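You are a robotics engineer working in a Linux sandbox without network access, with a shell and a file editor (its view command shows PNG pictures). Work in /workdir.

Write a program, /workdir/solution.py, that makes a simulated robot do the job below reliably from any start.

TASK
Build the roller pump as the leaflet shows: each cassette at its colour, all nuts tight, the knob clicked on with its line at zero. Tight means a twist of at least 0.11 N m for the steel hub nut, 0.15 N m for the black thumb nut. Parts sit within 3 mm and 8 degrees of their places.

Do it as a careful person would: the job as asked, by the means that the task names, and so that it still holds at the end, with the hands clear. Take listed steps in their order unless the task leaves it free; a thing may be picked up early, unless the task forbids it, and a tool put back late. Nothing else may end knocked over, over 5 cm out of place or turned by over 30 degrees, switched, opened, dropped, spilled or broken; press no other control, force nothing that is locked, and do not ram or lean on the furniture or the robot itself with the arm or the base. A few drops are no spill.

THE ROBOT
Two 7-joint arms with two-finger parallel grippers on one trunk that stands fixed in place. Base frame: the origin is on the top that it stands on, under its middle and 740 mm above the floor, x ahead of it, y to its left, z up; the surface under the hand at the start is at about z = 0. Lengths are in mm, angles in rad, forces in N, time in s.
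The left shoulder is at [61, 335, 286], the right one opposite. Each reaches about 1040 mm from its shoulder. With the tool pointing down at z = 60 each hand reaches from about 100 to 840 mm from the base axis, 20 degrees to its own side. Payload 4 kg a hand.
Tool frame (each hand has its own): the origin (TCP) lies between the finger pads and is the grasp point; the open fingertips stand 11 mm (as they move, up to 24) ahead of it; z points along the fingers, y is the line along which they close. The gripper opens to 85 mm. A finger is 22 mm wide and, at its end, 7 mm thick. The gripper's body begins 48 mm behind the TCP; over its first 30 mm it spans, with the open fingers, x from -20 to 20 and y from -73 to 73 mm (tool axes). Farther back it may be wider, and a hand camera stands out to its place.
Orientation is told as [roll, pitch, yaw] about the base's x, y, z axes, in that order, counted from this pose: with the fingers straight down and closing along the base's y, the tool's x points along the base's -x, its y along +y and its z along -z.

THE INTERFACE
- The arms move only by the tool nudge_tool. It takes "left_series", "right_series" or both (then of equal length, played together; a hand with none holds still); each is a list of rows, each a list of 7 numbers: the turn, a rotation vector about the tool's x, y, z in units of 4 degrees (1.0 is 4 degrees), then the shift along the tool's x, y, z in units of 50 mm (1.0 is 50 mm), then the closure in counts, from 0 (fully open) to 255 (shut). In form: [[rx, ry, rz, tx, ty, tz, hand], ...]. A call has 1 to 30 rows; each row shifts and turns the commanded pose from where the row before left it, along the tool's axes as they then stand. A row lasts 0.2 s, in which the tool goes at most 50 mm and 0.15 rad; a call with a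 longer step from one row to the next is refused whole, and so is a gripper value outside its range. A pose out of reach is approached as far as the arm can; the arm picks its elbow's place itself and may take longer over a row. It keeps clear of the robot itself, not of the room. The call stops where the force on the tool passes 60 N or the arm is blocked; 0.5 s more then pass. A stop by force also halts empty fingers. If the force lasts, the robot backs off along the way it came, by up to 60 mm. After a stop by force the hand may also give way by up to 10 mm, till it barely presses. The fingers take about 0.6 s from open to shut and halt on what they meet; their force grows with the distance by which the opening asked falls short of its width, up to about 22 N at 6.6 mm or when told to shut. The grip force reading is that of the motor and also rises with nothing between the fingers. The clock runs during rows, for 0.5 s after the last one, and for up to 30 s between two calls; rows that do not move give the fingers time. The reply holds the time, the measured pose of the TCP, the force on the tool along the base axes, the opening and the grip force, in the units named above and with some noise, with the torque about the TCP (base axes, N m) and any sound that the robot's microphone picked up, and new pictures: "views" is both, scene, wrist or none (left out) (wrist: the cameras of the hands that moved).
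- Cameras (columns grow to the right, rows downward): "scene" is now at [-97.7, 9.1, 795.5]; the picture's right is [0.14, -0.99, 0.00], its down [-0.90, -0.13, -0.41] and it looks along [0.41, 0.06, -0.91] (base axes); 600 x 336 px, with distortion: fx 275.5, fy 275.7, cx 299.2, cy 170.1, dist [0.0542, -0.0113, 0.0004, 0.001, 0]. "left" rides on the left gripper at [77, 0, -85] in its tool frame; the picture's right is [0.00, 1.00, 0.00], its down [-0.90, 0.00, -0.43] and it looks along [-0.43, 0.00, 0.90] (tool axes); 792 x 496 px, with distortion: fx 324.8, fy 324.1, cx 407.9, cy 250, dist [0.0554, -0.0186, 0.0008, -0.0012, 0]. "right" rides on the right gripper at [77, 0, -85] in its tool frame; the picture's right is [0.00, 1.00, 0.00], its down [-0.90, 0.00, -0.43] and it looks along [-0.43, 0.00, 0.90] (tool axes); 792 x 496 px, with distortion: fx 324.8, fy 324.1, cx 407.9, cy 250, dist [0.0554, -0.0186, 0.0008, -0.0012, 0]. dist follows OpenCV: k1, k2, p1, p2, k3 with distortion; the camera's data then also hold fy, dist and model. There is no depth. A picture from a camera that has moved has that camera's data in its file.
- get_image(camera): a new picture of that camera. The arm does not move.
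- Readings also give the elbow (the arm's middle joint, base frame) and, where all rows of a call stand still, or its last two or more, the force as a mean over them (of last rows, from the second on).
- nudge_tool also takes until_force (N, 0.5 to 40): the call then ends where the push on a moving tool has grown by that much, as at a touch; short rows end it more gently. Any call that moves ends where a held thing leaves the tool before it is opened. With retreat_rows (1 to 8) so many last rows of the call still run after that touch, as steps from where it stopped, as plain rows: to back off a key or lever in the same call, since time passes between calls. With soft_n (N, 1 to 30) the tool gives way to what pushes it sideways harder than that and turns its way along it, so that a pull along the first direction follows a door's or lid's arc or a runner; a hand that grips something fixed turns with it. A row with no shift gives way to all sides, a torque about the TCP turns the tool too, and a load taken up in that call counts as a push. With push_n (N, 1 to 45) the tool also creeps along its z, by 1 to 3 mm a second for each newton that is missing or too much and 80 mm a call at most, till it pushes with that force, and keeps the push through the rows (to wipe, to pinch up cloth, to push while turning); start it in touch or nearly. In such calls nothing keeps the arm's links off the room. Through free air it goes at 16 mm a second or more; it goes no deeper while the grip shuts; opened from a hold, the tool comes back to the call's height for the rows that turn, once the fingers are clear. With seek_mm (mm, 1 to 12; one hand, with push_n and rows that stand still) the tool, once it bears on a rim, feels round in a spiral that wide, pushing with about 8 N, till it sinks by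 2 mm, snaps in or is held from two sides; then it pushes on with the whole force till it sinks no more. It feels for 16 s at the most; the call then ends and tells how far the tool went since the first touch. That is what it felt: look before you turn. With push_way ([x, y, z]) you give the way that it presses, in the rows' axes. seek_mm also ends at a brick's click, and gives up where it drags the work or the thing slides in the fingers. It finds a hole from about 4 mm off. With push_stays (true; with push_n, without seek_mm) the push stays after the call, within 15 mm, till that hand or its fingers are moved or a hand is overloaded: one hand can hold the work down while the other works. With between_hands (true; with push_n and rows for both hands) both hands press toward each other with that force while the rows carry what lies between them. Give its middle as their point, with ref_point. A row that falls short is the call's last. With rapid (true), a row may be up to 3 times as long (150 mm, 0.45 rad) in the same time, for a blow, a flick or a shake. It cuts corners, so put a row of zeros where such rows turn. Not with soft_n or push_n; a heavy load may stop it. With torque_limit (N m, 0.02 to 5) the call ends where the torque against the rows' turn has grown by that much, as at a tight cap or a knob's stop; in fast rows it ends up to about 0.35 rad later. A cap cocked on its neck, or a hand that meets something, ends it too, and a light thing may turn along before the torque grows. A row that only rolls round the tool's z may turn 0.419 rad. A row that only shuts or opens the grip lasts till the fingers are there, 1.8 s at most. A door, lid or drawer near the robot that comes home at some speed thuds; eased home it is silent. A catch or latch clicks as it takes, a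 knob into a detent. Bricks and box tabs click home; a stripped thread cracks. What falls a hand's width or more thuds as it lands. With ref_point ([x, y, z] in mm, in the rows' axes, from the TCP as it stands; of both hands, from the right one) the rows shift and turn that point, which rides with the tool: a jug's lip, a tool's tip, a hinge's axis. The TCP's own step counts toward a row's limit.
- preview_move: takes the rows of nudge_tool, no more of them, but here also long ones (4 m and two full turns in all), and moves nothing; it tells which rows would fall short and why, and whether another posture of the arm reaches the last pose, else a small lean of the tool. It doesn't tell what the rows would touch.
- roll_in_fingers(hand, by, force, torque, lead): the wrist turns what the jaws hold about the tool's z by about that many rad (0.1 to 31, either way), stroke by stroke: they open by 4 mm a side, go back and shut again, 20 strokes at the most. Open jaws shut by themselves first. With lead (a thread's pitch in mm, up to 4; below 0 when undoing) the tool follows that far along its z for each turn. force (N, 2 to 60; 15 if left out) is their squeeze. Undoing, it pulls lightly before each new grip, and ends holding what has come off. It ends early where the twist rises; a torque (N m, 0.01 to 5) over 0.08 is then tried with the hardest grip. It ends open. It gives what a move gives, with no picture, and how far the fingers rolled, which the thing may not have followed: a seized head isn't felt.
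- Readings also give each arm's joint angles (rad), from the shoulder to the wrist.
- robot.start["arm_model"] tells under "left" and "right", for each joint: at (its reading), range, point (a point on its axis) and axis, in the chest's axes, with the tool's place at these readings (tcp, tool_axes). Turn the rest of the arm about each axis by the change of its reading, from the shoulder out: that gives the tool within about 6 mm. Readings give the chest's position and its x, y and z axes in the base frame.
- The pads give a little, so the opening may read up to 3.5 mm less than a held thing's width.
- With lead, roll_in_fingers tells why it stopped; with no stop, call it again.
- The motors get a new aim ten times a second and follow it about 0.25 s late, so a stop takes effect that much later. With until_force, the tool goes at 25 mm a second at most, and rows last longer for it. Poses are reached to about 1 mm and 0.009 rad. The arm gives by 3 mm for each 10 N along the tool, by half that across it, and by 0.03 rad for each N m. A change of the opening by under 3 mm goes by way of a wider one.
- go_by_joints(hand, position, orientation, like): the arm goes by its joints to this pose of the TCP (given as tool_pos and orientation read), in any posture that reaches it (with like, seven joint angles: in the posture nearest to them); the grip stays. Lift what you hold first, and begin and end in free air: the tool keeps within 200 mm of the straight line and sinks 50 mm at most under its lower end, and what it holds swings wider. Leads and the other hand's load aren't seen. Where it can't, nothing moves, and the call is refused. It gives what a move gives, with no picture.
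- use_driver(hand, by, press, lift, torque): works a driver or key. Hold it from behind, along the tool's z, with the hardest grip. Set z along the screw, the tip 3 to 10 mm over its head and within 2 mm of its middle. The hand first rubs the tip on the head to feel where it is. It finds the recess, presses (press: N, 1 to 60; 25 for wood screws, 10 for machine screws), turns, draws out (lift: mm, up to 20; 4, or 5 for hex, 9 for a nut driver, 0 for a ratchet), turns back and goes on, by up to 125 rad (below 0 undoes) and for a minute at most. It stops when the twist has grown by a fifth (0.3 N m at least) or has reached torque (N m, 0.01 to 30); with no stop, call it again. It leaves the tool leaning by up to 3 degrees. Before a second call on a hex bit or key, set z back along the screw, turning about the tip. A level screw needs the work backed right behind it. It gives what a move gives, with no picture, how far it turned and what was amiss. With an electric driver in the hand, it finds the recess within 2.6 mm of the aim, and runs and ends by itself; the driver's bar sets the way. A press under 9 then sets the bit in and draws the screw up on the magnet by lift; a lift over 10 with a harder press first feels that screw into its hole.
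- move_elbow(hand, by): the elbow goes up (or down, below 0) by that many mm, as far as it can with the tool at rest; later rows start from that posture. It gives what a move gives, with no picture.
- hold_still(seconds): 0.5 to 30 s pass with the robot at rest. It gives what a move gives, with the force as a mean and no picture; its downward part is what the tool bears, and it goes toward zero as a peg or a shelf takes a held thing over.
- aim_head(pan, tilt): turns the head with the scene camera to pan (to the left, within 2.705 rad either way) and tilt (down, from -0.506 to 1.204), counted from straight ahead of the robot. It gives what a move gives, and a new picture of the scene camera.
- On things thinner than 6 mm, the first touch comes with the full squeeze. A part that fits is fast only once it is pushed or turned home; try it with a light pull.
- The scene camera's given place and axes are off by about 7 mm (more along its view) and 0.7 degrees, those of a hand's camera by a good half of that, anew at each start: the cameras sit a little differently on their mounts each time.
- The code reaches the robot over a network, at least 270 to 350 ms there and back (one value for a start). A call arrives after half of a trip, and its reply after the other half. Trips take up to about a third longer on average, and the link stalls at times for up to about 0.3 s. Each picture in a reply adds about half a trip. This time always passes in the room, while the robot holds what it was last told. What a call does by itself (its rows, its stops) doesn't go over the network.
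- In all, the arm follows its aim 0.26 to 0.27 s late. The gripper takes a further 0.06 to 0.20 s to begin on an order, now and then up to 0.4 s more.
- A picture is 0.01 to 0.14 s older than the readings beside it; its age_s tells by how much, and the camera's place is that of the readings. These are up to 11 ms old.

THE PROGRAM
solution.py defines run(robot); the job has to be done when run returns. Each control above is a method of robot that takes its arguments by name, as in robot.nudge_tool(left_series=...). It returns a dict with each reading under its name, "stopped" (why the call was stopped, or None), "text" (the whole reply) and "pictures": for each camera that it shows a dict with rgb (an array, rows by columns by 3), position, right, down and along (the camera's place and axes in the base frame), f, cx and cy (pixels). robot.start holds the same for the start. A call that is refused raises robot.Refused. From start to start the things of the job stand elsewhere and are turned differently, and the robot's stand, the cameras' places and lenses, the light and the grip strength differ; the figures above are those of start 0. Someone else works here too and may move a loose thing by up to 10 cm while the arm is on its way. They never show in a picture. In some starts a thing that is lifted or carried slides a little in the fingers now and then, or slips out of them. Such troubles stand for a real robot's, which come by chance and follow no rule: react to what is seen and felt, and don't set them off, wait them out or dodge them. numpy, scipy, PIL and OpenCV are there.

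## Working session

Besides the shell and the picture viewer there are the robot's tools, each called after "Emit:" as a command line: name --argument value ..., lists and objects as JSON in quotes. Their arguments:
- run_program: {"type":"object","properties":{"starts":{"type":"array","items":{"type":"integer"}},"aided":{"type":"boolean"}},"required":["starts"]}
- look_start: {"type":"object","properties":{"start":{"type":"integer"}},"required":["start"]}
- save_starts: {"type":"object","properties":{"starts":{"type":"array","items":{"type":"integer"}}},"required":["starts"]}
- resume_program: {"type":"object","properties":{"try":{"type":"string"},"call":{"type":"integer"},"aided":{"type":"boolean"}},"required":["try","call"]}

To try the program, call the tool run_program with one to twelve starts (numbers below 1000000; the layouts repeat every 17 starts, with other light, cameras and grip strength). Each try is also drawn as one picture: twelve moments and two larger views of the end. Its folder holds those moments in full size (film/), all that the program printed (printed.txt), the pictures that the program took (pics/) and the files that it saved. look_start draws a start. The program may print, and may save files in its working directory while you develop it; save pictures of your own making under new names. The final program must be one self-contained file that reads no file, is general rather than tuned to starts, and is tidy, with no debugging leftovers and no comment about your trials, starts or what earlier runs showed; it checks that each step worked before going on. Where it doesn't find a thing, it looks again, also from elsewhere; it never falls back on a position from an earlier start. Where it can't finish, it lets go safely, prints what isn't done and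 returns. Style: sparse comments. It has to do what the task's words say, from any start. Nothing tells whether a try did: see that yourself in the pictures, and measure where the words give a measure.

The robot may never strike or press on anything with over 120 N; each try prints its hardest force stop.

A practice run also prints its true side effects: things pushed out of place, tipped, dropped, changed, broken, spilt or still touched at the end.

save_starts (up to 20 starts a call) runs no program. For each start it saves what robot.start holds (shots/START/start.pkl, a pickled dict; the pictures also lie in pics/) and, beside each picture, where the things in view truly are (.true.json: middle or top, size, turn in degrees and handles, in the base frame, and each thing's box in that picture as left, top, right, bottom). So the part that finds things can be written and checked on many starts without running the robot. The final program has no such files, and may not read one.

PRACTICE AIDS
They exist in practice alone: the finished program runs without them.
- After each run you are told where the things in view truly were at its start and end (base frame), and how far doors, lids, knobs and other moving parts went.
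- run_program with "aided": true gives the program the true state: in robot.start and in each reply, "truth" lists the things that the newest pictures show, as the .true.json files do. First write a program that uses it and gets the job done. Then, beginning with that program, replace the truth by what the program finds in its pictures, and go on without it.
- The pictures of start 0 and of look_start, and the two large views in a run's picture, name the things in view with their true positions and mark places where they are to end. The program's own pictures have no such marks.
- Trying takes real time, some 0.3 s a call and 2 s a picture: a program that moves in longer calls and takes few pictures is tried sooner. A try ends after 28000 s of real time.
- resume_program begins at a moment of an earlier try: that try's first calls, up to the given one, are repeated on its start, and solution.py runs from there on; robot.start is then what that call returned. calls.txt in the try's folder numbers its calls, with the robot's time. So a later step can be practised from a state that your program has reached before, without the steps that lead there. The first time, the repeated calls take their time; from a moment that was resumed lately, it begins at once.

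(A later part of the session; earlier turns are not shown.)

```bash
cd /workdir/dev; cat p3_arm.py
```

```text
# ---------------------------------------------------------------- arms

class Trouble(Exception):
    """A step did not work, and may be tried again."""


class Stuck(Exception):
    """The job cannot go on."""


class Linkage:
    """An arm's joints, and how its controller moves them."""
    SWING, SLIGHT_SWING = 110.0, 50.0

    def __init__(self, model, chest):
        self.zero, self.hinges, self.limits = (np.array(model[key]) for key in ('at', 'axis', 'range'))
        self.pivots = np.add(chest, [*model['point'], model['tcp']])
        self.tool_axes = np.transpose(model['tool_axes'])

    def place(self, joints):
        """The places of the joints, the tool's pose, and how that changes with each joint."""
        turns = np.array(list(accumulate(turn(self.hinges * (joints - self.zero)[:, None]), np.matmul)))
        links, axes = (np.einsum('ijk,ik->ij', turns, v) for v in (np.diff(self.pivots, axis=0), self.hinges))
        points = np.cumsum([self.pivots[0], *links], 0)
        rates = np.hstack([np.cross(axes, points[7] - points[:7]) / 1000, axes]).T
        return points, Pose(points[7], turns[-1] @ self.tool_axes), rates

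    def swing(self, joints):
        """How far the elbow stands to the side of the line from shoulder to wrist."""
        points = self.place(joints)[0][:, :2]
        (x, y), (u, v) = points[[3, 5]] - points[0]
        return abs(x * v - y * u) / np.hypot(u, v)

    def follow(self, joints, pose):
        for share in (0.5, *[1] * 8):
            _, tool, rates = self.place(joints)
            miss = np.r_[(pose.pos - tool.pos) / 1000, turn_of(pose.axes @ tool.axes.T)]
            step = share * rates.T @ np.linalg.solve(rates @ rates.T + 1e-5 * np.eye(6), miss)
            joints = joints + step / max(1, np.abs(step).max() / 0.25)
            if share == 1 and np.abs(step).max() < 0.15:
                break
        return joints

    def elbow_lifted(self, joints):
        for _ in range(15):
            if self.swing(joints) < self.SLIGHT_SWING:
                break
            idle = 0.1 * np.linalg.svd(self.place(joints)[2])[2][-1]
            joints = max(joints + idle, joints - idle, key=lambda other: self.place(other)[0][3, 2])
        return joints

    def foresee(self, joints, poses):
        """The joints at each pose, and whether the elbow has to be lifted before it."""
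        for pose in poses:
            ahead = self.follow(joints, pose)
            swung = self.swing(ahead) > self.SWING
            joints = self.follow(self.elbow_lifted(joints), pose) if swung else ahead
            yield joints, swung

    def strain(self, joints, room):
        """0 for an easy posture, over 1 with a joint at its end, over 2 with a link too near the room."""
        shoulder, elbow, wrist = self.place(joints)[0][1:6:2]
        links = np.vstack([np.linspace(shoulder, elbow, 7)[3:], np.linspace(elbow, wrist, 7)[1:]])
        spare = min((joints - self.limits[:, 0]).min(), (self.limits[:, 1] - joints).min())
        wound = np.abs(joints[::2]) - [2.5, 2.1, 2.1, 2.7]
        return max(0.0, 0.03 - joints[1], wound.max(), (spare < 0.01) * min(1.9, 1.1 - spare),
                   (70 - room.query(links)[0].min()) / 9)


class Arm:
    def __init__(self, robot, name):
        self.robot, self.name = robot, name
        self.side = 1 if name == 'left' else -1
        start = robot.start
        self.linkage = Linkage(start['arm_model'][name], start['chest position'])
        self.shoulder = np.array([*self.linkage.pivots[0, :2], self.linkage.pivots[1, 2]])
        self.camera = Camera()
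        self.closure, self.load, self.heard = 0, None, ''
        self.note(start)
        self.parking = self.at(0, 470, 400, 150)
        self.column = np.vstack([column(*self.shoulder[:2], 47, 0, 210, 10),
                                 column(*self.shoulder[:2], 62, 220, 345, 14)])
        self.easy_joints = np.array([0, 0.38, 0, 1.09, 0, 1.67, -0.52 * self.side])

    @property
    def parked(self):
        return norm(self.pose.pos - self.parking.pos) < 15

    @property
    def wound(self):
        """Whether the shoulder is turned the wrong way round."""
        return self.joints[1] < -0.1 or abs(self.joints[2]) > 1.9

    def parked_links(self):
        joints = self.linkage.place(self.joints if self.parked else self.easy_joints)[0][1::2]
        spine = np.vstack([np.linspace(a, b, 16) for a, b in zip(joints, joints[1:])])
        return (spine[:, None] + 46 * np.vstack([np.eye(3), -np.eye(3), CORNERS / np.sqrt(3)])).reshape(-1, 3)

    def note(self, reply):
        self.reply = reply
        self.pose = tool_pose(reply, self.name)
        self.width = reply[self.name + '_width']
        self.force = np.array(reply.get(self.name + '_mean force', reply[self.name + '_force']))
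        self.joints = np.array(reply[self.name + '_joint angles'])
        self.heard += f" {reply.get('heard') or ''}".rstrip()
        return reply

    def azimuth(self, pose):
        x, y, _ = pose.backed(WRIST).pos - self.shoulder
        return np.arctan2(y, x)

    def twist(self, pose):
        """The wrist's roll at a pose: pi is the middle of its range, 0 and two pi its ends."""
        return (self.azimuth(pose) - yaw_and_lean(pose.axes)[0]) % TAU

    def bends(self, pose):
        """How far the upper arm leans outward at a pose with the elbow up, and how far the wrist is bent."""
        reach = pose.backed(WRIST).pos - self.shoulder
        distance = min(max(norm(reach), 150), 730)
        lean = (np.arctan2(norm(reach[:2]), reach[2])
                - np.arccos((UPPER_ARM ** 2 + distance ** 2 - FOREARM ** 2) / (2 * UPPER_ARM * distance)))
        forearm = reach - UPPER_ARM * about_z(self.azimuth(pose)) @ [np.sin(lean), 0, np.cos(lean)]
        return lean, np.arccos(np.clip(forearm @ pose.axes[:, 2] / norm(forearm), -1, 1))

    def spare_reach(self, pose):
        distance = norm(pose.backed(WRIST).pos - self.shoulder)
        return min(distance - 250, 718 - distance, 200 * (1.95 - self.bends(pose)[1]))

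    def at(self, azimuth, radius, z, twist):
        """An upright pose round the arm's own base; angles in degrees."""
        x, y, _ = self.shoulder + about_z(np.radians(azimuth)) @ [radius, 0, 0]
        return Pose([x, y, z], attitude(np.radians(azimuth - twist)))

    def track(self, stops, step=45.0):
        """Poses a row apart along straight legs, with the wrist kept off its ends."""
        here, felt = self.pose, np.pi + self.side * self.joints[6]
        twist = felt + wrap(self.twist(here) - felt)
        poses = []
        for stop in stops:
            goal = self.twist(stop)
            if norm(turn_of(here.axes.T @ stop.axes)) < 0.2 and norm(stop.pos - here.pos) < 150:
                goal = twist + wrap(goal - twist)
            leans = [yaw_and_lean(p.axes)[1] for p in (here, stop)]

            def between(t):
                pose = Pose(here.pos + t * (stop.pos - here.pos), attitude(0, leans[0] + t * (leans[1] - leans[0])))
                return Pose(pose.pos, pose.axes @ about_z(twist + t * (goal - twist) - self.azimuth(pose)))

            count = max(1, int(np.ceil(norm(stop.pos - here.pos) / step)))
            while True:
                leg = [between(t) for t in np.linspace(0, 1, count + 1)]
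                worst = max(norm(turn_of(a.axes.T @ b.axes)) for a, b in zip(leg, leg[1:]))
                if worst <= 0.145 or count > 150:
                    break
                count = int(count * worst / 0.14) + 1
            poses += leg[1:]
            here, twist = stop, goal
        return poses

    def suppose(self, stops):
        """For a copy of the arm: takes it as moved through the stops, and gives its joints on the way."""
        postures = [self.joints, *(joints for joints, _ in self.linkage.foresee(self.joints, self.track(stops)))]
        self.pose, self.joints = [self.pose, *stops][-1], postures[-1]
        return postures

    def rows(self, poses):
        return [[*(turn_of(a.axes.T @ b.axes) / np.radians(4)).tolist(), *(a.into(b.pos) / 50).tolist(), self.closure]
                for a, b in zip([self.pose] + poses, poses)]

    def still(self, count=1):
        return [[0.0] * 6 + [self.closure]] * count

    def play(self, rows, **options):
        for first in range(0, len(rows), 30):
            reply = self.note(self.robot.nudge_tool(**{self.name + '_series': rows[first:first + 30]}, **options))
            if reply['stopped']:
                break
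        return reply['stopped']

    def calm_rows(self, poses):
        """How many poses can be run through in one go; near the wrist's end the elbow is hard to foresee."""
        for count, (joints, swung) in enumerate(self.linkage.foresee(self.joints, poses[:30])):
            if swung or (count >= 6 and abs(joints[6]) > 2.7):
                return count
        return min(30, len(poses))

    def move(self, *stops, step=45.0):
        """Goes through the stops, and halts to lift the elbow wherever that would swing out."""
        poses = self.track(stops, step)
        while poses:
            count = self.calm_rows(poses)
            if not count:
                self.lift_elbow()
                count = max(1, self.calm_rows(poses))
            stopped, aim = self.play(self.rows(poses[:count])), poses[count - 1]
            if stopped:
                raise Trouble(f'the {self.name} hand was stopped: {stopped}')
            if norm(self.pose.pos - aim.pos) > 12 or norm(turn_of(self.pose.axes.T @ aim.axes)) > 0.15:
                raise Trouble(f'the {self.name} hand fell short of its aim')
            poses = poses[count:]

    def lift_elbow(self):
        self.note(self.robot.move_elbow(hand=self.name, by=100))

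    def unwind(self):
        yaw = float(yaw_and_lean(self.parking.axes)[0])
        with suppress(self.robot.Refused):
            self.note(self.robot.go_by_joints(hand=self.name, position=self.parking.pos.tolist(),
                                              orientation=[0, 0, yaw], like=self.easy_joints.tolist()))

    def feel(self, goal, force, step=4.0):
        """Goes toward goal and tells whether it touched something."""
        return bool(self.play(self.rows(self.track([goal], step)), until_force=force))

    def settle(self, goal, within=0.5, tries=4):
        for _ in range(tries):
            miss = self.pose.into(goal.pos)
            if norm(miss * [1, 1, 0.4]) < within and norm(turn_of(self.pose.axes.T @ goal.axes)) < 0.008:
                break
            self.move(goal)

    def aim_jaws(self, width):
        self.closure = float(np.clip(round((85 - width) * 3), 0, 255))

    def jaws(self, width):
        self.aim_jaws(width)
        self.play(self.still())

    def look(self):
        self.play(self.still(), views='wrist')
        return View(self.reply, self.name, self.camera)
```

```bash
cd /workdir/dev; cat p2_parts.py
```

```text
# ---------------------------------------------------------------- parts
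# A part's origin is the middle of its underside; a cassette's lies under its stud hole.
# The drive's origin is on its deck at the centre shaft, with x toward the dial's zero.

DECK = 60.2
STUD_Y = 54.0
POST_TOP = 48.6
KNOB_AT = (-66.0, -48.0)
MARKS = [(x, y) for x in (-36.37, 32.63) for y in (61.6, -61.6)]
PINS = 21.2 * np.array([(1, 0), (0, 1), (-1, 0), (0, -1)])
SLOPE = turn([0, np.radians(29.5), 0]) @ UP
CASSETTE_PLAN = [(-28.5, -26), (12, -26), (12, 26), (-28.5, 26)]


def steps(low, high, gap):
    return np.linspace(low, high, int(np.ceil((high - low) / gap)) + 1)


def column(x, y, radius, low, high, gap=6.0):
    rings = [(z, radius) for z in steps(low, high, gap)] + [(high, r) for r in np.arange(radius - gap, 0, -gap)]
    return np.vstack([circle(x, y, z, r, gap=gap)[:, :3] for z, r in rings])


def block(xs, ys, zs, gap=6.0):
    grid = np.stack(np.meshgrid(*(steps(*span, gap) for span in (xs, ys, zs)), indexing='ij'), -1)
    shell = np.ones(grid.shape[:3], bool)
    shell[1:-1, 1:-1, 1:-1] = False
    return grid[shell]


def facing(outline, eye):
    return outline[((eye - outline[:, :3]) * outline[:, 3:6]).sum(1) > 0]


def rotor_outline(eye):
    pins = [flanks(x, y, 11, 29, 2.42, eye, gap=1.0) for x, y in PINS]
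    return np.vstack([circle(0, 0, 8, 28.05, gap=2.5), circle(0, 0, 27.5, 7.5, gap=0.8),
                      circle(0, 0, 27.5, 4.3, LIGHTER, gap=0.7), *pins])


def roller_outline(eye):
    return np.vstack([circle(0, 0, 17.8, 7.4, gap=0.6), circle(0, 0, 17.2, 2.8, LIGHTER, gap=0.8),
                      flanks(0, 0, 8, 16, 7.4, eye)])


def held_roller_outline(eye):
    return np.vstack([roller_outline(eye), facing(circle(0, 0, 0.2, 7.4, gap=0.5), eye)])


def filled_rotor_outline(eye, filled):
    """The rotor on its shaft, with rollers on some of its pins."""
    edges = [circle(0, 0, 27.5, 7.5, gap=1.2)]
    for (x, y), roller in zip(PINS, filled):
        edges.append(flanks(x, y, 27.5 if roller else 11, 29.5, 2.42, eye, gap=0.7))
        if roller:
            edges.append(circle(x, y, 26.6, 7.4, gap=1.0))
    return np.vstack(edges)


def plate_outline(eye):
    holes = [circle(x, y, 4.0, 2.9, gap=0.7) for x, y in PINS]
    return np.vstack([circle(0, 0, 4, 28.05), circle(0, 0, 13.8, 11.05), circle(0, 0, 13.9, 4.35, gap=1.0), *holes])


def nut_outline(eye):
    return np.vstack([circle(0, 0, 13.7, 11.95, gap=0.8), circle(0, 0, 14, 3.2, LIGHTER, gap=0.6)])


def knob_outline(eye):
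    return np.vstack([circle(0, 0, 17.7, 12, gap=0.9), rectangle(6.5, 0, 18, 5.2, 1.0, -LIGHTER, gap=0.5)])


def cassette_outline(eye):
    top, foot = (np.vstack([line((*a, z), (*b, z)) for a, b in zip(CASSETTE_PLAN, CASSETTE_PLAN[1:])]) for z in (36, 0))
    return np.vstack([top, facing(foot, eye), circle(-54, 0, 36, 35.5, span=(-0.72, 0.72)),
                      circle(0, 0, 36, 3.7, LIGHTER, gap=0.6)])


def guard_outline(eye):
    """Of a clear sheet, the edges that bound it in the picture."""
    def rim(z):
        holes = [circle(x, 0, z, r) * [1, 1, 1, -1, -1, -1, 1, 1, 1, 1, 1, 1] for x, r in
                 ((0, 15), (-STUD_Y, 4), (STUD_Y, 4))]
        return np.vstack([rectangle(0, 0, z, 68, 25), *holes])
    top, foot = rim(6), rim(0)
    near = ((eye - top[:, :3]) * top[:, 3:6]).sum(1) > 0
    return np.vstack([top[~near], foot[near]])


def turned_solid(cylinders, *marks):
    """The outline, from any side, of upright cylinders (x, y, radius, low, high) with marks on their ends."""
    rims = np.vstack([*marks, *(circle(x, y, z, r, gap=0.5 + r / 20) for x, y, r, *ends in cylinders for z in ends)])

    def outline(eye):
        edges = np.vstack([rims, *(flanks(x, y, low + 0.5, high, r, eye, gap=1.0) for x, y, r, low, high in cylinders)])
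        rays, shown = edges[:, :3] - eye + 1e-9, np.ones(len(edges), bool)
        for x, y, radius, low, high in cylinders:
            ends = np.sort(([low + 0.2, high - 0.2] - eye[2]) / rays[:, 2:], axis=1)
            nearest = -rays[:, :2] @ (eye[:2] - [x, y]) / (rays[:, :2] ** 2).sum(1)
            t = np.clip(nearest, ends[:, 0], np.minimum(ends[:, 1], 1))
            passing = np.linalg.norm(eye[:2] - [x, y] + t[:, None] * rays[:, :2], axis=1)
            shown &= (ends[:, 0] > 1) | (passing > radius - 0.2)
        return edges[shown]
    return outline


def bores(radius, *heights, places=((0, 0),)):
    return np.vstack([circle(x, y, z, radius, gap=0.65) for x, y in places for z in heights])


CASSETTE_EDGES = np.vstack([
    *(line((*a, z), (*b, z)) for a, b in zip(CASSETTE_PLAN, CASSETTE_PLAN[1:]) for z in (0, 36)),
    *(circle(-54, 0, z, 35.5, span=(-0.72, 0.72)) for z in (0, 36)),
    *(edge_rows(np.linspace((*c, 1), (*c, 35), 24), [*np.sign(c), 0], UP, ANY) for c in CASSETTE_PLAN),
    bores(3.7, 0, 36), bores(3, 0, places=((0, -16), (0, 16)))])


def cassette_solid(eye):
    boxes = [(Pose([-3.3, 0, 18]), [15, 25.7, 17.7]), *((Pose([-22, y, 18]), [5, 2, 17.7]) for y in (-23.7, 23.7))]
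    return CASSETTE_EDGES[~hidden(eye, CASSETTE_EDGES[:, :3], boxes)]


MARK_OUTLINE = np.vstack([rectangle(x, y, 0, 3.6, 10.7, [1, 0, 0] if y > 0 else [0, 0, 1], 1.0) for x, y in MARKS])


# Tint against the table; its spread; height, radius and added half length of the face that shows it;
# the least match of the outline that counts as the part.
LOOKS = {'blue cassette': ([-0.45, -0.3, 0.44], [0.35, 0.2, 0.17], (30, 24, 0), 0.52),
         'orange cassette': ([-0.4, 0.58, -0.6], [0.35, 0.18, 0.24], (30, 24, 0), 0.52),
         'plate': ([-1.0, 1.1, -0.2], [0.45, 0.35, 0.15], (4, 25, 0), 0.45),
         'guard': ([-0.36, -0.025, 0.0], [0.18, 0.035, 0.03], (6, 25, 45), 0.45),
         'rotor': ([-0.1, 0.055, -0.05], [0.4, 0.035, 0.035], (8, 25, 0), 0.27),
         'knob': ([-0.67, -0.26, -0.27], [0.25, 0.1, 0.1], (18, 11, 0), 0.42),
         'thumb nut': ([-0.9, 0.04, -0.03], [0.25, 0.07, 0.07], (14, 11, 0), 0.48),
         'roller': ([0.2, 0.065, -0.07], [0.18, 0.04, 0.04], (16, 6.5, 0), 0.42),
         'hub nut': ([0.0, 0.06, -0.06], [0.4, 0.035, 0.035], (14, 11, 0), 0.36)}


ENDS, ACROSS, AROUND = (0, np.pi), (np.pi / 2, -np.pi / 2), np.radians(np.arange(0, 360, 15))
NOTHING = np.zeros((0, 3))


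class Grip:
    """Jaws across width at x, their tips this high over the part's underside, at these turns."""

    def __init__(self, width, tips, turns=AROUND, x=0.0):
        self.width, self.tips, self.turns, self.x = width, tips, turns, x

    def tool(self, turned, lean=0.0):
        """The tool's pose in the part's frame."""
        axes = attitude(turned) @ turn([0, lean, 0])
        height = self.tips + 7 * np.cos(lean) + 11 * abs(np.sin(lean))
        return Pose([self.x, 0, height], axes).backed(tip_reach(self.width) - 7)

    def flush(self, turned, lean, body):
        """A low, leaning pose in which the pads end short of the part's far side."""
        tool = self.tool(turned, lean).raised(1.5 - self.tips)
        ahead = np.sign(lean) * attitude(turned)[:, 0]
        corner = tool.out([11 * np.sign(lean), 0, tip_reach(self.width)])
        return Pose(tool.pos - np.clip(corner @ ahead - (body @ ahead).max() + 2, 0, 7) * ahead, tool.axes)


class Shape:
    """What a part looks like and takes up as it rests on a level surface.

    outline serves to place it, solid to tell how it lies; period is the turn after
    which it looks the same, 0 for a round one.
    """
    yaws = [0.0]

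    def __init__(self, upright, outline, solid, body, period):
        self.upright, self.outline, self.solid, self.body, self.period = upright, outline, solid, body, period
        self.height, self.middle = body[:, 2].max(), (body.min(0) + body.max(0)) / 2
        self.radius = np.linalg.norm(body[:, :2], axis=1).max()
        self.top = outline(1e4 * UP)[::6, :3]

    def landing(self, turned, about=(0, -1, 0)):
        """Its pose on the table once it has been turned by that much about a level axis."""
        axes = turn(np.multiply(turned, about))
        return Pose(-(self.body @ axes[2]).min() * UP, axes)


class Kind(Shape):
    """A part that stands upright; waist is the width and the span of height at which it is widest."""

    def __init__(self, name, outline, solid, body, period, grips, waist, tipped, rest=0.0):
        super().__init__(self, outline, solid, body, period)
        self.name, self.grips, self.waist, self.rest = name, grips, waist, rest
        self.colour, self.spread, (self.face_z, self.face_radius, self.face_length), self.sure = LOOKS[name]
        self.face = circle(0, 0, self.face_z, (0.8 if self.face_length else 0.55) * self.face_radius)[:, :3]
        self.lies = [self, *(Lie(self, *way) for way in tipped)]

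    def coloured(self, tint):
        """How well a tint fits the part, in the light or in some thing's shade."""
        lit, shaded = (likeness(tint + [shade, 0, 0], self.colour, self.spread) for shade in (0, 0.4))
        return np.maximum(lit, 0.5 * shaded)


class Lie(Shape):
    """A part that has tipped over about y; rightings are the turns back after which it comes to rest better."""
    sure = 0.22

    def __init__(self, kind, tilt, spin, rightings):
        axes = turn([0, np.radians(tilt), 0]) @ about_z(np.radians(spin))
        middle = axes @ kind.middle
        inner = Pose([-middle[0], -middle[1], -(kind.body @ axes[2]).min()], axes)

        def solid(eye):
            edges = kind.solid(inner.into(eye))
            return np.hstack([inner.out(edges[:, :3]), edges[:, 3:6] @ axes.T, edges[:, 6:9] @ axes.T, edges[:, 9:]])

        super().__init__(kind, solid, solid, inner.out(kind.body), TAU)
        self.name, self.face, self.rightings = kind.name, inner.out(kind.face), np.radians(rightings)
        self.width, low, high = kind.waist
        self.waist = inner.out(steps(low, high, 1)[:, None] * UP)
        x, _, z = self.waist.mean(0)
        self.grips = [Grip(self.width, max(1.5, z - 9), ACROSS if spin == 90 else ENDS, x)]
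        for turned in AROUND[2:12:2]:
            width = np.ptp(self.body @ about_z(turned)[:, 1])
            self.grips += [Grip(width, max(1.5, self.height / 2 - 9), (turned, turned + np.pi))] * bool(width < 68)
        self.grips = [grip for grip in self.grips if self.spares(grip.tool(grip.turns[0]), grip.width)]
        if tilt == 180 and kind.solid is not cassette_solid:
            self.period, self.yaws = kind.period % TAU, AROUND

    def spares(self, tool, width):
        """Whether the hand can close at this pose with only its pads on the part."""
        return all(clearance(tool.backed(back), width + 6, self.body) > 0.5 for back in (0, 15, 30))

    @cached_property
    def righting_grasps(self):
        """Ways to take it and put it down turned, as (worth, the tool in its frame, the turn)."""
        ways, pads = [], [0, 0, tip_reach(self.width) - 12]
        spots = list(product(np.arange(1.5, self.height, 3), self.waist[:, 0].mean() + np.arange(-20, 21, 2)))
        for turned, lean in product(ENDS, np.radians(range(-72, 73, 9))):
            tools = [Grip(self.width, tips, x=x).tool(turned, lean) for tips, x in spots]
            held = [(np.abs(tool.into(self.waist) - pads) < 11.5)[:, ::2].all(1) for tool in tools]
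            options = [(min(12, pad.sum()) - 0.2 * abs(tool.into(self.waist[pad])[:, 0].mean()) - 2 * rank, tool, by)
                       for tool, pad in zip(tools, held) if pad.sum() > min(4, len(pad) - 2)
                       for rank, by in enumerate(self.rightings)]
            for worth, tool, by in sorted(options, key=lambda option: -option[0]):
                if (all(clearance(pose, self.width, NOTHING) > 10 for pose in (self.landing(by) * tool, tool))
                        and self.spares(tool, self.width)):
                    ways.append((worth, tool, by))
                    break
        return ways


NUT_SOLID = turned_solid([(0, 0, 7, 0, 5), (0, 0, 12.1, 5, 14)], bores(3.3, 0, 14))
NUT_BODY = np.vstack([column(0, 0, 7, 0, 5), column(0, 0, 12.3, 5, 14)])
NUT_LIES = [(42, 0, (42, 32)), (90, 0, (90, 80, 70)), (180, 0, (90, 84, 78))]
CASSETTE_BODY = np.vstack([block((-28.5, 12), (-26, 26), (0, 36)), block((-39, -28), (26, 46), (14, 22)),
                           block((-39, -28), (-46, -26), (14, 22))])
HUB_NUT, THUMB_NUT = (Kind(name, nut_outline, NUT_SOLID, NUT_BODY, 0, [Grip(24, 3)], (24, 5, 14), NUT_LIES)
                      for name in ('hub nut', 'thumb nut'))
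BLUE, ORANGE = (Kind(colour + ' cassette', cassette_outline, cassette_solid, CASSETTE_BODY, TAU,
                     [Grip(52, 14, ENDS, -3), Grip(32, 23, ACROSS, -4)], (52, 0, 36),
                     [(90, 0, (90, 80, 70)), (180, 0, (90, 80, 70))]) for colour in ('blue', 'orange'))
ROTOR = Kind('rotor', rotor_outline,
             turned_solid([(0, 0, 28, 0, 8), (0, 0, 7.5, 8, 27.5), *((x, y, 2.42, 8, 31) for x, y in PINS)],
                          bores(4.3, 27.5), rectangle(0, 0, 0, 4.3, 4.3, gap=0.7)),
             np.vstack([column(0, 0, 28, 0, 8), column(0, 0, 7.5, 8, 27.5),
                        *(column(x, y, 2.5, 8, 32) for x, y in PINS)]),
             TAU / 4, [Grip(56, 1.5, np.radians([a + d for a in (45, 135, 225, 315) for d in (-15, 0, 15)]))],
             (56, 0, 8), [(101, 0, (101, 85, 70)), (115, 45, (100, 85, 70)), (180, 0, (100, 85, 70))])
ROLLER = Kind('roller', roller_outline, turned_solid([(0, 0, 7.4, 0, 18)], bores(3.2, 0, 18)),
              column(0, 0, 7.4, 0, 18), 0, [Grip(14.7, 5)], (14.7, 0, 18), [(90, 0, (90, 80, 70))])
PLATE = Kind('plate', plate_outline,
             turned_solid([(0, 0, 28, 0, 4), (0, 0, 11, 4, 14)], bores(4.3, 0, 14), bores(2.9, 0, 4, places=PINS)),
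             np.vstack([column(0, 0, 28, 0, 4), column(0, 0, 11, 4, 14)]),
             TAU / 4, [Grip(22, 6.8)], (56, 0, 4), [(180, 0, (116, 110, 105))])
KNOB = Kind('knob', knob_outline, turned_solid([(0, 0, 12.9, 0, 17.5)], bores(3.5, 0)), column(0, 0, 13, 0, 18),
            TAU, [Grip(26, 4)], (26, 0, 17), [(90, 0, (90, 77, 65)), (180, 0, (90, 80, 70))])
GUARD = Kind('guard', guard_outline, guard_outline, block((-68, 68), (-25, 25), (0, 6)), np.pi,
             [Grip(50, -2, ENDS), *(Grip(50, 1.3, ENDS, x) for x in (0, -20, 20, -40, 40, -55, 55))],
             (50, 0, 6), [], rest=13)
KINDS = [BLUE, ORANGE, PLATE, GUARD, ROTOR, KNOB, THUMB_NUT, ROLLER, HUB_NUT]
LOOK_ALIKES = [THUMB_NUT, ROLLER, HUB_NUT]

DRIVE_BODY = np.vstack([block((-92, 58), (-80, 80), (-DECK, 0), 8), column(0, 0, 4, 0, POST_TOP),
                        column(0, STUD_Y, 3, 0, POST_TOP), column(0, -STUD_Y, 3, 0, POST_TOP),
                        column(*KNOB_AT, 3, 0, 14)])
REST_BODY = np.vstack([block((-42, 42), (-22, 22), (0, 3)),
                       *(block((x, x + 9), (-22, 22), (0, 13)) for x in (-42, 33))])
TRUNK_BODY = np.vstack([column(0, 0, 52, 0, 45, 10), block((-100, 82), (-26, 26), (85, 124), 10),
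                        block((-80, 15), (-24, 24), (45, 700), 16)])


def leaflet_body():
    """A board that leans back on a base plate and a prop; the origin is the middle of its foot."""
    body = np.vstack([block((-2, 12), (-214, 214), (0, 268), 10), block((12, 192), (-136, 136), (0, 268), 14),
                      block((0, 192), (-212, 212), (3, 3), 7)])
    body[:, 0] += (1 - body[:, 0] / 192) * body[:, 2] * SLOPE[0] / SLOPE[2]
    return body


def walls(table):
    """Where walls may stand: behind the table, and a little way from its ends."""
    (near, right), (far, left) = table + [[0, -50], [0, 50]]
    sides = [((far, far), (right, left)), ((near, far), (right, right)), ((near, far), (left, left))]
    return np.vstack([block(xs, ys, (0, 800), 25) for xs, ys in sides])


LEAFLET_BODY = leaflet_body()
LEAFLET_OUTLINE = np.vstack([line((2, 200, 1), (2, -200, 1), gap=4), *(
    edge_rows([0, s * 210.5, 0] + np.outer(steps(6, 160, 2), SLOPE), [0, s, 0], SLOPE, ANY) for s in (1, -1))])
UNSEEN_BODY = block((100, 700), (-600, 600), (265, 265), 30)


class Part:
    def __init__(self, kind, pose):
        self.kind, self.pose = kind, pose

    @property
    def points(self):
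        return self.pose.out(self.kind.body)


class Seat:
    """Where a part goes on the drive, and how far over that it first meets its post."""

    def __init__(self, kind, x, y, z, yaw, entry, torque=None):
        self.kind, self.pose, self.entry, self.torque = kind, Pose.level(x, y, z, yaw), entry, torque
        self.filled = False


def leaflet_steps():
    return [[Seat(ROTOR, 0, 0, 0.6, 0, POST_TOP - 0.6)],
            [Seat(ROLLER, x, y, 9.4, 0, 23.4) for x, y in PINS],
            [Seat(PLATE, 0, 0, 28.2, 0, POST_TOP - 28.2)],
            [Seat(HUB_NUT, 0, 0, 42.2, 0, POST_TOP - 42.2, torque=0.17)],
            [Seat(BLUE, 0, STUD_Y, 0, np.pi / 2, POST_TOP), Seat(ORANGE, 0, -STUD_Y, 0, -np.pi / 2, POST_TOP)],
            [Seat(GUARD, 0, 0, 36, np.pi / 2, 19)],
            [Seat(THUMB_NUT, 0, y, 42, 0, POST_TOP - 42, torque=0.22) for y in (STUD_Y, -STUD_Y)],
            [Seat(KNOB, *KNOB_AT, 1, 0, 13)]]
```

```bash
cd /workdir; ls runs | tail -30; cat runs/027*/dbg.txt | cut -c1-220 | head -80
```

```text
022_start509
023_start200
023_start201
023_start202
023_start203
023_start204
023_start205
023_start206
023_start207
023_start208
023_start209
023_start210
023_start211
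024_start203
024_start207
024_start208
025_start212
025_start213
025_start214
025_start215
025_start216
025_start217
025_start218
025_start219
025_start220
025_start221
025_start222
025_start223
026_start215
027_start215
   <1 move_elbow> left hand out of reach, approached as far as the arm can: row 1
[17 609] leaflet score 0.80
[17 609] leaflet edges 0.60 [-5. -1.  0.]
   <23 move_elbow> right hand out of reach, approached as far as the arm can: row 1
[32 647] calibrated [ 2.99 -0.5  -0.    4.32 -2.89 -6.33 -0.    0.   -0.    0.94  1.98 -3.43  0.01  0.    0.  ] 0.97
[32 647] calibrated [ 2.99 -0.47  0.    4.42 -3.08 -6.29 -0.    0.   -0.    0.8   1.76 -3.54  0.01  0.   -0.  ] 0.98
[32 647] leaflet score 0.70
[32 647] leaflet edges 0.73 [-0. -1.  0.]
[34 656] still missing ['hub nut']
[36 663] still missing ['hub nut']
[38 669] still missing ['hub nut']
[40 674] still missing ['hub nut']
   <42 move_elbow> left hand out of reach, approached as far as the arm can: row 1
[44 684] still missing ['hub nut']
[46 691] still missing ['hub nut']
[48 697] still missing ['hub nut']
[50 704] still missing ['hub nut']
[52 709] still missing ['hub nut']
[52 709] CHECKPOINT surveyed
[52 709] loose [('blue cassette', array([161.86, -76.02,   0.  ])), ('orange cassette', array([ 181.9 , -393.27,   -0.  ])), ('guard', array([ 309.36, -235.98,   13.  ])), ('knob', array([475.17, 266.61,   0.  ])), ('thu
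[52 709] pick hub nut 0 [566.31 164.67  -0.  ] left 2.48 24 [-34.77  -9.32] 257.53
[55 722] sight [ 2.62 -0.99  0.  ] -0.00 0.72 0.82
[57 724] close [-0.07 -0.69 -0.  ] 0.00 0.88
[60 729] shut 24.50 [-0.92  0.97  0.7 ] [ 0.15 -0.27  2.47]
[60 729] held [-8.47 -0.3  29.78] [ 0.18 -0.01  0.03] [-0.    0.72  0.  ] 0.83
   <61 nudge_tool> stopped in row 4 (left hand): the held thing left the tool; the commanded pose is now the measured one
Trying again: the left hand was stopped: stopped in row 4 (left hand): the held thing left the tool; the commanded pose is now the measured one
[61 731]   at left [562.2 191.7  65.4] [-34.67 -10.09] 0.00 [1.6 1.6 1.4]
[68 748] suspect hub nut [574.24 163.22  -0.  ]
   <72 move_elbow> left hand out of reach, approached as far as the arm can: row 1
[74 760] inspected hub nut hub nut 3 [575.04 165.59  -0.  ] -0.00 0.66 0.54 True
   <75 move_elbow> left hand out of reach, approached as far as the arm can: row 1
[75 761] pick hub nut 3 [575.04 165.59  -0.  ] left 9.05 24 [-72.   0.] 286.07
[77 768] sight [0.2  0.17 0.  ] -0.00 0.49 0.12
[79 772] close [-0.16 -0.25  0.  ] -0.00 0.67
   <80 nudge_tool> stopped in row 3 (left hand): the force on the tool changed by as much as was asked; the commanded pose now lies on the row's line, as far along as the tool got
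Trying again: the fingers met something at the hub nut
[80 774]   at left [575.5 201.4  24.7] [-72.02  -0.42] 37.70 [-0.4 -0.2  0.4]
   <84 move_elbow> left hand out of reach, approached as far as the arm can: row 1
[84 780] pick hub nut 3 [575.08 165.51  -0.  ] left 0.97 24 [-72.   0.] 286.06
[86 787] sight [0.09 0.28 0.  ] -0.00 0.48 0.12
[88 789] close [-0.09 -0.05  0.  ] -0.00 0.67
   <89 nudge_tool> stopped in row 3 (left hand): the force on the tool changed by as much as was asked; the commanded pose now lies on the row's line, as far along as the tool got
Trying again: the fingers met something at the hub nut
[89 791]   at left [575.5 201.   24.6] [-71.91   0.3 ] 37.60 [-0.7 -0.1  1.2]
   <93 move_elbow> left hand out of reach, approached as far as the arm can: row 1
[93 797] pick hub nut 3 [575.08 165.74  -0.  ] left 3.63 24 [-46.77 -26.99] 249.59
[95 804] sight [-0.42 -0.28  0.  ] -0.00 0.61 0.33
[97 807] close [ 0.48 -0.12 -0.  ] 0.00 0.60
[101 812] shut 24.20 [-0.39  0.08  0.26] [-0.08  0.06 -0.08]
[101 812] held [-11.37  -0.07  25.65] [ 0.48  0.11 -0.3 ] [-0.    2.43  0.  ] 0.62
   <107 nudge_tool> stopped in row 7 (left hand): the force on the tool changed by as much as was asked; the commanded pose now lies on the row's line, as far along as the tool got
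[107 825] set down [575.   225.    11.82] [2.19 0.34 0.72] [-0.7  0.3  0.4]
   <114 move_elbow> left hand out of reach, approached as far as the arm can: row 1
[116 841] inspected hub nut hub nut 2 [584.86 230.68  -0.  ] -105.40 0.49 0.65 True
   <117 move_elbow> left hand out of reach, approached as far as the arm can: row 1
[117 844] pick hub nut 2 [584.86 230.68  -0.  ] left 7.51 24 [-0.  0.] 94.40
[119 848] sight [-0.19  0.01 -0.  ] 0.29 0.43 0.53
[121 850] close [-0.11  0.39 -0.  ] 0.09 0.64
[125 856] shut 24.10 [-0.25 -0.02  0.94] [0.12 0.04 0.2 ]
[125 856] held [ 1.48 -0.41 27.69] [1.16 0.35 0.93] [-0.03  6.24 -0.53] 0.58
   <130 nudge_tool> stopped in row 8 (left hand): the force on the tool changed by as much as was asked; the commanded pose now lies on the row's line, as far along as the tool got
[130 866] set down [575. 225.   0.] [-0.28 -0.77  0.11] [-0.6  0.7  0.9]
[136 878] inspected hub nut hub nut 2 [575.72 224.22  -0.  ] -165.43 0.51 0.68 True
[136 878] pick hub nut 2 [575.72 224.22  -0.  ] left 6.79 24 [  4.53 -17.42] 327.54
   <138 move_elbow> left hand out of reach, approached as far as the arm can: row 1
[140 892] sight [-0.42 -0.13 -0.  ] 0.47 0.39 0.01
[142 894] close [ 0.41 -0.77 -0.  ] -4.03 0.70
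[147 901] shut 24.10 [ 0.02  0.4  -0.01] [0.1  0.36 0.16]
[147 901] held [-2.17 -0.06 32.71] [-0.52  0.02  0.14] [-0.02 -1.65 -0.05] 0.90
   <150 move_elbow> left hand out of reach, approached as far as the arm can: row 1
   <154 move_elbow> left hand out of reach, approached as far as the arm can: row 1
   <156 nudge_tool> stopped in row 4 (left hand): the force on the tool changed by as much as was asked; the commanded pose now lies on the row's line, as far along as the tool got
[156 918] set down [350.   150.     7.42] [0.03 1.33 5.33] [-0.6  0.  -0.3]
[162 931]   upright 0.57 0.89
[162 931] inspected hub nut hub nut 0 [353.28 163.21  -0.  ] 0.00 0.62 0.89 True
   <163 move_elbow> left hand out of reach, approached as far as the arm can: row 1
[163 934] pick hub nut 0 [353.28 163.21  -0.  ] left 14.47 24 [-0. -0.] 195.36
[165 939] sight [ 0.18 -0.22  0.  ] -0.00 0.49 0.87
[167 942] close [-0.52  0.23  0.  ] -0.00 0.82
```

```bash
cd /workdir; cat dev/p4_search.py | sed -n 1,290p
```

```text
# ---------------------------------------------------------------- finding things

def fit_level(views, outline, pose, screens=(), spread=3.0, reaches=(5, 3, 2, 1.5), loose=0.001):
    """Shifts and turns a pose until the outline lies on the edges; also gives the share that does.

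    Its height and tilt change only as far as loose allows.
    """
    def moved(x):
        return Pose(pose.pos + x[:3], turn(x[3:]) @ pose.axes)

    def unscreened(eye):
        edges = outline(eye)
        return edges[~hidden(pose.out(eye), pose.out(edges[:, :3]), screens)]

    x, share = fit_outline(views, unscreened, lambda x, view: view.eye.inverse() * moved(x), np.zeros(6),
                           [spread, spread, loose, loose / 40, loose / 40, spread / 30], reaches)
    return moved(x), share


class Load:
    """A part between the fingers, and its pose in the tool frame."""

    def __init__(self, part, view):
        self.kind, self.width = part.kind, view.width
        self.pad = np.array([0, 0, tip_reach(view.width) - 7])
        self.pose = self.fit(view, view.tool.inverse() * part.pose, [1.5, 1.5, 0.1, 0.002, 0.05])[0]
        self.shown, share = self.refit(view, self.pose)
        dbg('held', self.pose.pos, self.shown.pos - self.pose.pos, np.degrees(turn_of(self.shown.axes @ self.pose.axes.T)), share)  #D
        if share > 0.7 and self.apart(self.shown, self.pose) > 2:
            self.pose = self.shown

    def shifted(self, pose, x):
        """After shifts, a swing between the pads and a turn about the part's own axis."""
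        swing = turn([0, x[3], 0])
        return Pose(self.pad + x[:3] + swing @ (pose.pos - self.pad), swing @ pose.axes @ about_z(x[4]))

    def fit(self, view, pose, spread, first=None):
        outline = held_roller_outline if self.kind is ROLLER else self.kind.outline
        x, share = fit_outline([view], outline, lambda x, _: view.camera.mount.inverse() * self.shifted(pose, x),
                               np.zeros(5), spread, (5, 3, 2, 1.5, 1.5), first)
        return self.shifted(pose, x), share

    def refit(self, view, pose):
        spread = [0.5, 0.5, 3, 0.1, 0.05]
        best = self.fit(view, pose, spread)
        for first in np.vstack([sign * np.diag([0, 0, 3, 0.1, 0.2])[2:] for sign in (1, -1, 2, -2)]):
            if best[1] < 0.9:
                other = self.fit(view, pose, spread, first)
                best = other if other[1] > best[1] + 0.08 else best
        return best

    def apart(self, one, two):
        """How far two poses differ, in units of what matters."""
        angle = norm(turn_of(one.axes @ two.axes.T))
        return max(norm(one.pos - two.pos) / 0.75, angle / max(0.03, 0.4 / self.kind.radius))

    def follow(self, view):
        """Takes account of a slide in the fingers; gives 'steady', 'slid' or 'unclear'."""
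        now, share = self.refit(view, self.shown)
        dbg('in hand', now.pos - self.shown.pos, np.degrees(turn_of(now.axes @ self.shown.axes.T)), share)  #D
        if share < 0.45:
            return 'unclear'
        if self.apart(now, self.shown) < 1:
            return 'steady'
        self.pose, self.shown = now * self.shown.inverse() * self.pose, now
        return 'slid'


def level_grid(middle, half, cell):
    xs, ys = (m + cell * np.arange(-np.ceil(h / cell), np.ceil(h / cell) + 1) for m, h in zip(middle, half))
    return np.stack(np.meshgrid(xs, ys, [0.0], indexing='ij'), -1)[:, :, 0]


class Chart:
    """The table as a grid, and how well each view sees its cells."""

    def __init__(self, views, screens, corners, cell=2.5):
        self.views, self.screens, self.cell = views, screens, cell
        self.grid = level_grid(np.mean(corners, 0), np.ptp(corners, axis=0) / 2, cell)
        coarse = self.grid[::2, ::2] + 10 * UP
        self.weights = []
        for view in views:
            away = np.linalg.norm(coarse - view.eye.pos, axis=-1)
            shown = view.shows(coarse, screens) & (away < 720)
            weight = (shown * np.minimum(1, (380 / away) ** 3)).astype(np.float32)
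            self.weights.append(cv2.resize(weight, self.grid.shape[1::-1]))
        self.seen = sum(self.weights, np.zeros(self.grid.shape[:2], np.float32))

    def tints(self, z):
        for view, weight in zip(self.views, self.weights):
            if weight.any():
                yield view.sample(view.project(self.grid + z * UP), view.tint), weight

    def bare(self):
        """How much each cell looks like bare table in the view that shows it so most."""
        bare = 0 * self.seen
        for tint, weight in self.tints(0):
            table = likeness(tint, 0, [0.5, 0.04, 0.04]).astype(np.float32)
            bare = np.maximum(bare, cv2.blur(table, (3, 3)) * (weight > 0.1))
        return bare

    def spots(self, kind):
        """The places that have most of a part's colour, the best first."""
        like = 0 * self.seen
        for tint, weight in self.tints(kind.face_z + kind.rest):
            like += weight * kind.coloured(tint) / (self.seen + 0.03)
        radius, score = kind.face_radius, 0 * self.seen
        half = 1.5 * radius + 9 + kind.face_length
        for yaw in np.arange(0, np.pi, 0.15) if kind.face_length else [0]:
            x, y, _ = np.moveaxis(level_grid((0, 0), (half, half), self.cell) @ about_z(yaw), -1, 0)
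            away = np.hypot(np.maximum(np.abs(x) - kind.face_length, 0), y)
            face, around = away <= radius, (away > radius + 3) & (away <= 1.5 * radius + 9)
            score = np.maximum(score, cv2.filter2D(like, -1, face / face.sum() - 0.8 * around / around.sum()))
        while score.max() > 0.08:
            spot = self.grid[np.unravel_index(score.argmax(), score.shape)]
            yield spot
            score[np.linalg.norm(self.grid - spot, axis=-1) < 1.2 * radius + 5] = 0

    def best_views(self, kind, spot):
        worth = [view.shows(spot + kind.top, self.screens).mean() ** 2 / norm(view.eye.pos - spot)
                 for view in self.views]
        return [self.views[i] for i in np.argsort(worth)[::-1][:3] if worth[i] > 0.4 * max(worth)]


def match(views, outline, poses, screens=(), shifts=np.zeros((1, 3))):
    """How well an outline lies on edges at the best of these poses and shifts, and that pose."""
    best = -1.0, None
    for pose in poses:
        total, count = np.zeros(len(shifts)), 8
        for view in views:
            edges = outline(pose.into(view.eye.pos))[::2]
            edges = edges[view.shows(pose.out(edges[:, :3]), screens)]
            if len(edges):
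                uv, normal = edge_pixels(view, view.eye.inverse() * pose, edges)
                middle = pose.out(edges[:, :3].mean(0))
                ridges = view.sample(uv + (view.project(middle + shifts) - view.project(middle))[:, None], view.ridges)
                nx, ny = normal.T
                total += ridges[..., 0] @ (nx * nx - ny * ny) + ridges[..., 1] @ (2 * nx * ny)
                count += len(edges)
        if total.max() / count > best[0]:
            best = total.max() / count, Pose(pose.pos + shifts[total.argmax()], pose.axes)
    return best


def in_the_way(screens, views, spot, reach):
    return [box for box in screens if any(hidden(v.eye.pos, spot + CORNERS * reach, [box]).any() for v in views)]


def pixel_size(views, spot):
    return min(norm(view.eye.pos - spot) for view in views) / views[0].lens[0, 0]


def colour_match(views, shape, pose, screens):
    face = pose.out(shape.face)
    tints = [view.sample(view.project(face), view.tint)[view.shows(face, screens)] for view in views]
    return max((shape.upright.coloured(np.median(tint, 0)) for tint in tints if len(tint) > 4), default=0.0)


def locate(views, shape, guess, screens, reach):
    """A part's pose near a guess, how well its edges match, and how well its colour does."""
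    screens, pixel = in_the_way(screens, views, guess.pos, shape.radius + reach), pixel_size(views, guess.pos)
    turns = wrap(np.arange(0, shape.period or 0.01, np.radians(7.5 if pixel > 1 else 5)), shape.period or TAU)
    poses = [Pose(guess.pos, about_z(t) @ guess.axes) for t in turns if shape is shape.upright or abs(t) < 0.3]
    shifts = level_grid((0, 0), (reach, reach), 1.3 * pixel).reshape(-1, 3)
    pose = match(views, shape.outline, poses, screens, shifts)[1]
    pose = fit_level(views, shape.outline, pose, screens, reaches=(3, 2, 1.5))[0]
    return pose, match(views, shape.outline, [pose], screens)[0], colour_match(views, shape, pose, screens)


def search(chart, kind, count):
    """Poses of the upright parts of a kind that show at the best spots of their colour."""
    for spot in islice(chart.spots(kind), count):
        guess = Pose(spot + kind.rest * UP)
        views = chart.best_views(kind, guess.pos)
        if views:
            pose, edges, colour = locate(views, kind, guess, chart.screens, 0.6 * kind.face_radius)
            if edges > kind.sure and colour > 0.3:
                yield pose


def fit_leaning(views, kind, pose, screens):
    """Poses of a sheet that lies on the table, on its rest, or aslant between the two."""
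    slants = [kind.landing(0.3, about_z(angle)[0]) for angle in AROUND[::3]]
    for start in [Pose([0, 0, 0]), Pose(kind.rest * UP), *slants]:
        found = fit_level(views, kind.solid, pose * start, screens, 8, (14, 10, 7, 5, 3, 2, 1.5), 6)[0]
        if found.axes[2, 2] > 0.997:
            on_rest = found.pos[2] - pose.pos[2] > kind.rest / 2
            found = Pose.level(*found.pos[:2], pose.pos[2] + kind.rest * on_rest, found.yaw)
        yield found


def identify(views, kind, spot, screens, reach):
    """The part, upright or tipped over, that fits best near a spot, and how well its edges and its colour match.

    Edges with bare table all round them count for more.
    """
    screens, pixel = in_the_way(screens, views, spot, kind.radius + reach), pixel_size(views, spot)
    shifts = level_grid((0, 0), (reach, reach), 1.3 * pixel).reshape(-1, 3)
    step = np.clip(2.5 * pixel / kind.radius, 0.07, 0.26)
    parts = []
    for lie in kind.lies:
        poses = [Pose.level(*spot, yaw).raised(kind.rest / 2) for yaw in np.arange(0, lie.period or 0.01, step)]
        pose = match(views, lie.solid, poses, screens, shifts)[1].raised(-kind.rest / 2)
        fits = (fit_leaning(views, kind, pose, screens) if kind.rest
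                else fit_level(views, lie.solid, pose, screens, reaches=(3, 2, 1.5))[:1])
        parts += [Part(lie, fit) for fit in fits]
    scores = np.array([match(views, part.kind.solid, [part.pose], screens)[0] for part in parts])
    sizes = [sum(len(part.kind.solid(part.pose.into(view.eye.pos))) for view in views) for part in parts]
    best = np.argmax((scores - min(0.25, 0.6 * scores.max())) * sizes)
    part = parts[best]
    ring = part.pose.out(circle(0, 0, 0, part.kind.radius + 16, gap=6)[:, :3])
    alone = max(likeness(view.sample(view.project(ring), view.tint), 0, [0.5, 0.04, 0.04]).mean() for view in views)
    return part, scores[best] + 0.1 * alone ** 4, colour_match(views, part.kind, part.pose, screens)


def deck_marks(view, kind):
    """Middles of the patches of a cassette's colour that have the size of the drive's marks."""
    mask = (likeness(view.tint, kind.colour, 1.5 * np.array(kind.spread)) * view.clear > 0.25).astype(np.uint8)
    found = []
    for contour in cv2.findContours(mask, cv2.RETR_EXTERNAL, cv2.CHAIN_APPROX_NONE)[0]:
        middle, sides, _ = cv2.minAreaRect(view.on_level(contour, DECK)[:, :2].astype(np.float32))
        if 3 < min(sides) < 12 and 14 < max(sides) < 27:
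            found.append(middle)
    return np.reshape(found, (-1, 2))


def find_drive(views):
    """The drive's rough pose from three or four of its marks in one view, or None."""
    best = 2.4, None
    for view in views:
        blue, orange = deck_marks(view, BLUE), deck_marks(view, ORANGE)
        for b, o, x in ((b, o, x) for b in blue for o in orange for x, _ in MARKS[::2]):
            pose = Pose.level(*(b + o) / 2, DECK, np.arctan2(o[0] - b[0], b[1] - o[1])) * Pose([-x, 0, 0])
            misses = [np.linalg.norm((blue if m[1] > 0 else orange) - pose.out([*m, 0])[:2], axis=1).min()
                      for m in MARKS]
            score = np.exp(-(np.array(misses) / 7) ** 2).sum()
            best = max(best, (score, pose), key=lambda option: option[0])
    return best[1]


def find_table(views, screens):
    """Two opposite corners of the table top, as far as it shows."""
    chart = Chart(views, screens, [(-100, -1000), (1000, 1000)], 5)
    score = (chart.bare() - 0.6) * (chart.seen > 0.1) - 0.02

    def span(sums):
        totals = np.r_[0, np.cumsum(sums)]
        end = np.argmax(totals - np.minimum.accumulate(totals))
        return slice(np.argmin(totals[:end + 1]), end + 1)

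    ys = slice(None)
    for _ in range(2):
        xs = span(np.maximum(score[:, ys], -0.3).sum(1))
        ys = span(score[xs].sum(0))
    return chart.grid[xs, ys][[0, -1], [0, -1], :2]


def find_leaflet(chart):
    """The leaflet's pose from the patch of table that its foot takes and from its edges, or None."""
    free = ((chart.bare() - 0.45) * (chart.seen > 0.1)).astype(np.float32)[::2, ::2]
    cells = level_grid((0, 0), (270, 270), 2 * chart.cell)
    best = 0.3, None
    for yaw in np.radians(np.arange(-60, 61, 1.5)):
        x, y, _ = np.moveaxis(np.abs(cells @ about_z(yaw) - [30, 0, 0]), -1, 0)
        ahead = (cells @ about_z(yaw))[..., 0] < 30
        inside, around = (x < 30) & (y < 210), (x < np.where(ahead, 55, 30)) & (y < 250)
        ends = around & (y >= 210)
        front = around & ~inside & ~ends
        kernel = 0.6 * front / front.sum() + 0.4 * ends / ends.sum() - inside / inside.sum()
        score = cv2.filter2D(free, -1, kernel.astype(np.float32), borderType=cv2.BORDER_CONSTANT)
        i, j = np.unravel_index(score.argmax(), score.shape)
        best = max(best, (score[i, j], Pose(chart.grid[2 * i, 2 * j], about_z(yaw))), key=lambda option: option[0])
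    dbg('leaflet score', best[0])  #D
    rough = best[1]
    if not rough:
        return None
    poses = [rough * Pose.level(0, 0, 0, yaw) for yaw in steps(-0.05, 0.05, 0.005)]
    shifts = level_grid((0, 0), (12, 35), 1).reshape(-1, 3) @ rough.axes.T
    edges, pose = match(chart.views, lambda eye: LEAFLET_OUTLINE, poses, chart.screens, shifts)
    dbg('leaflet edges', edges, rough.into(pose.pos))  #D
    return pose if edges > 0.4 else rough
```

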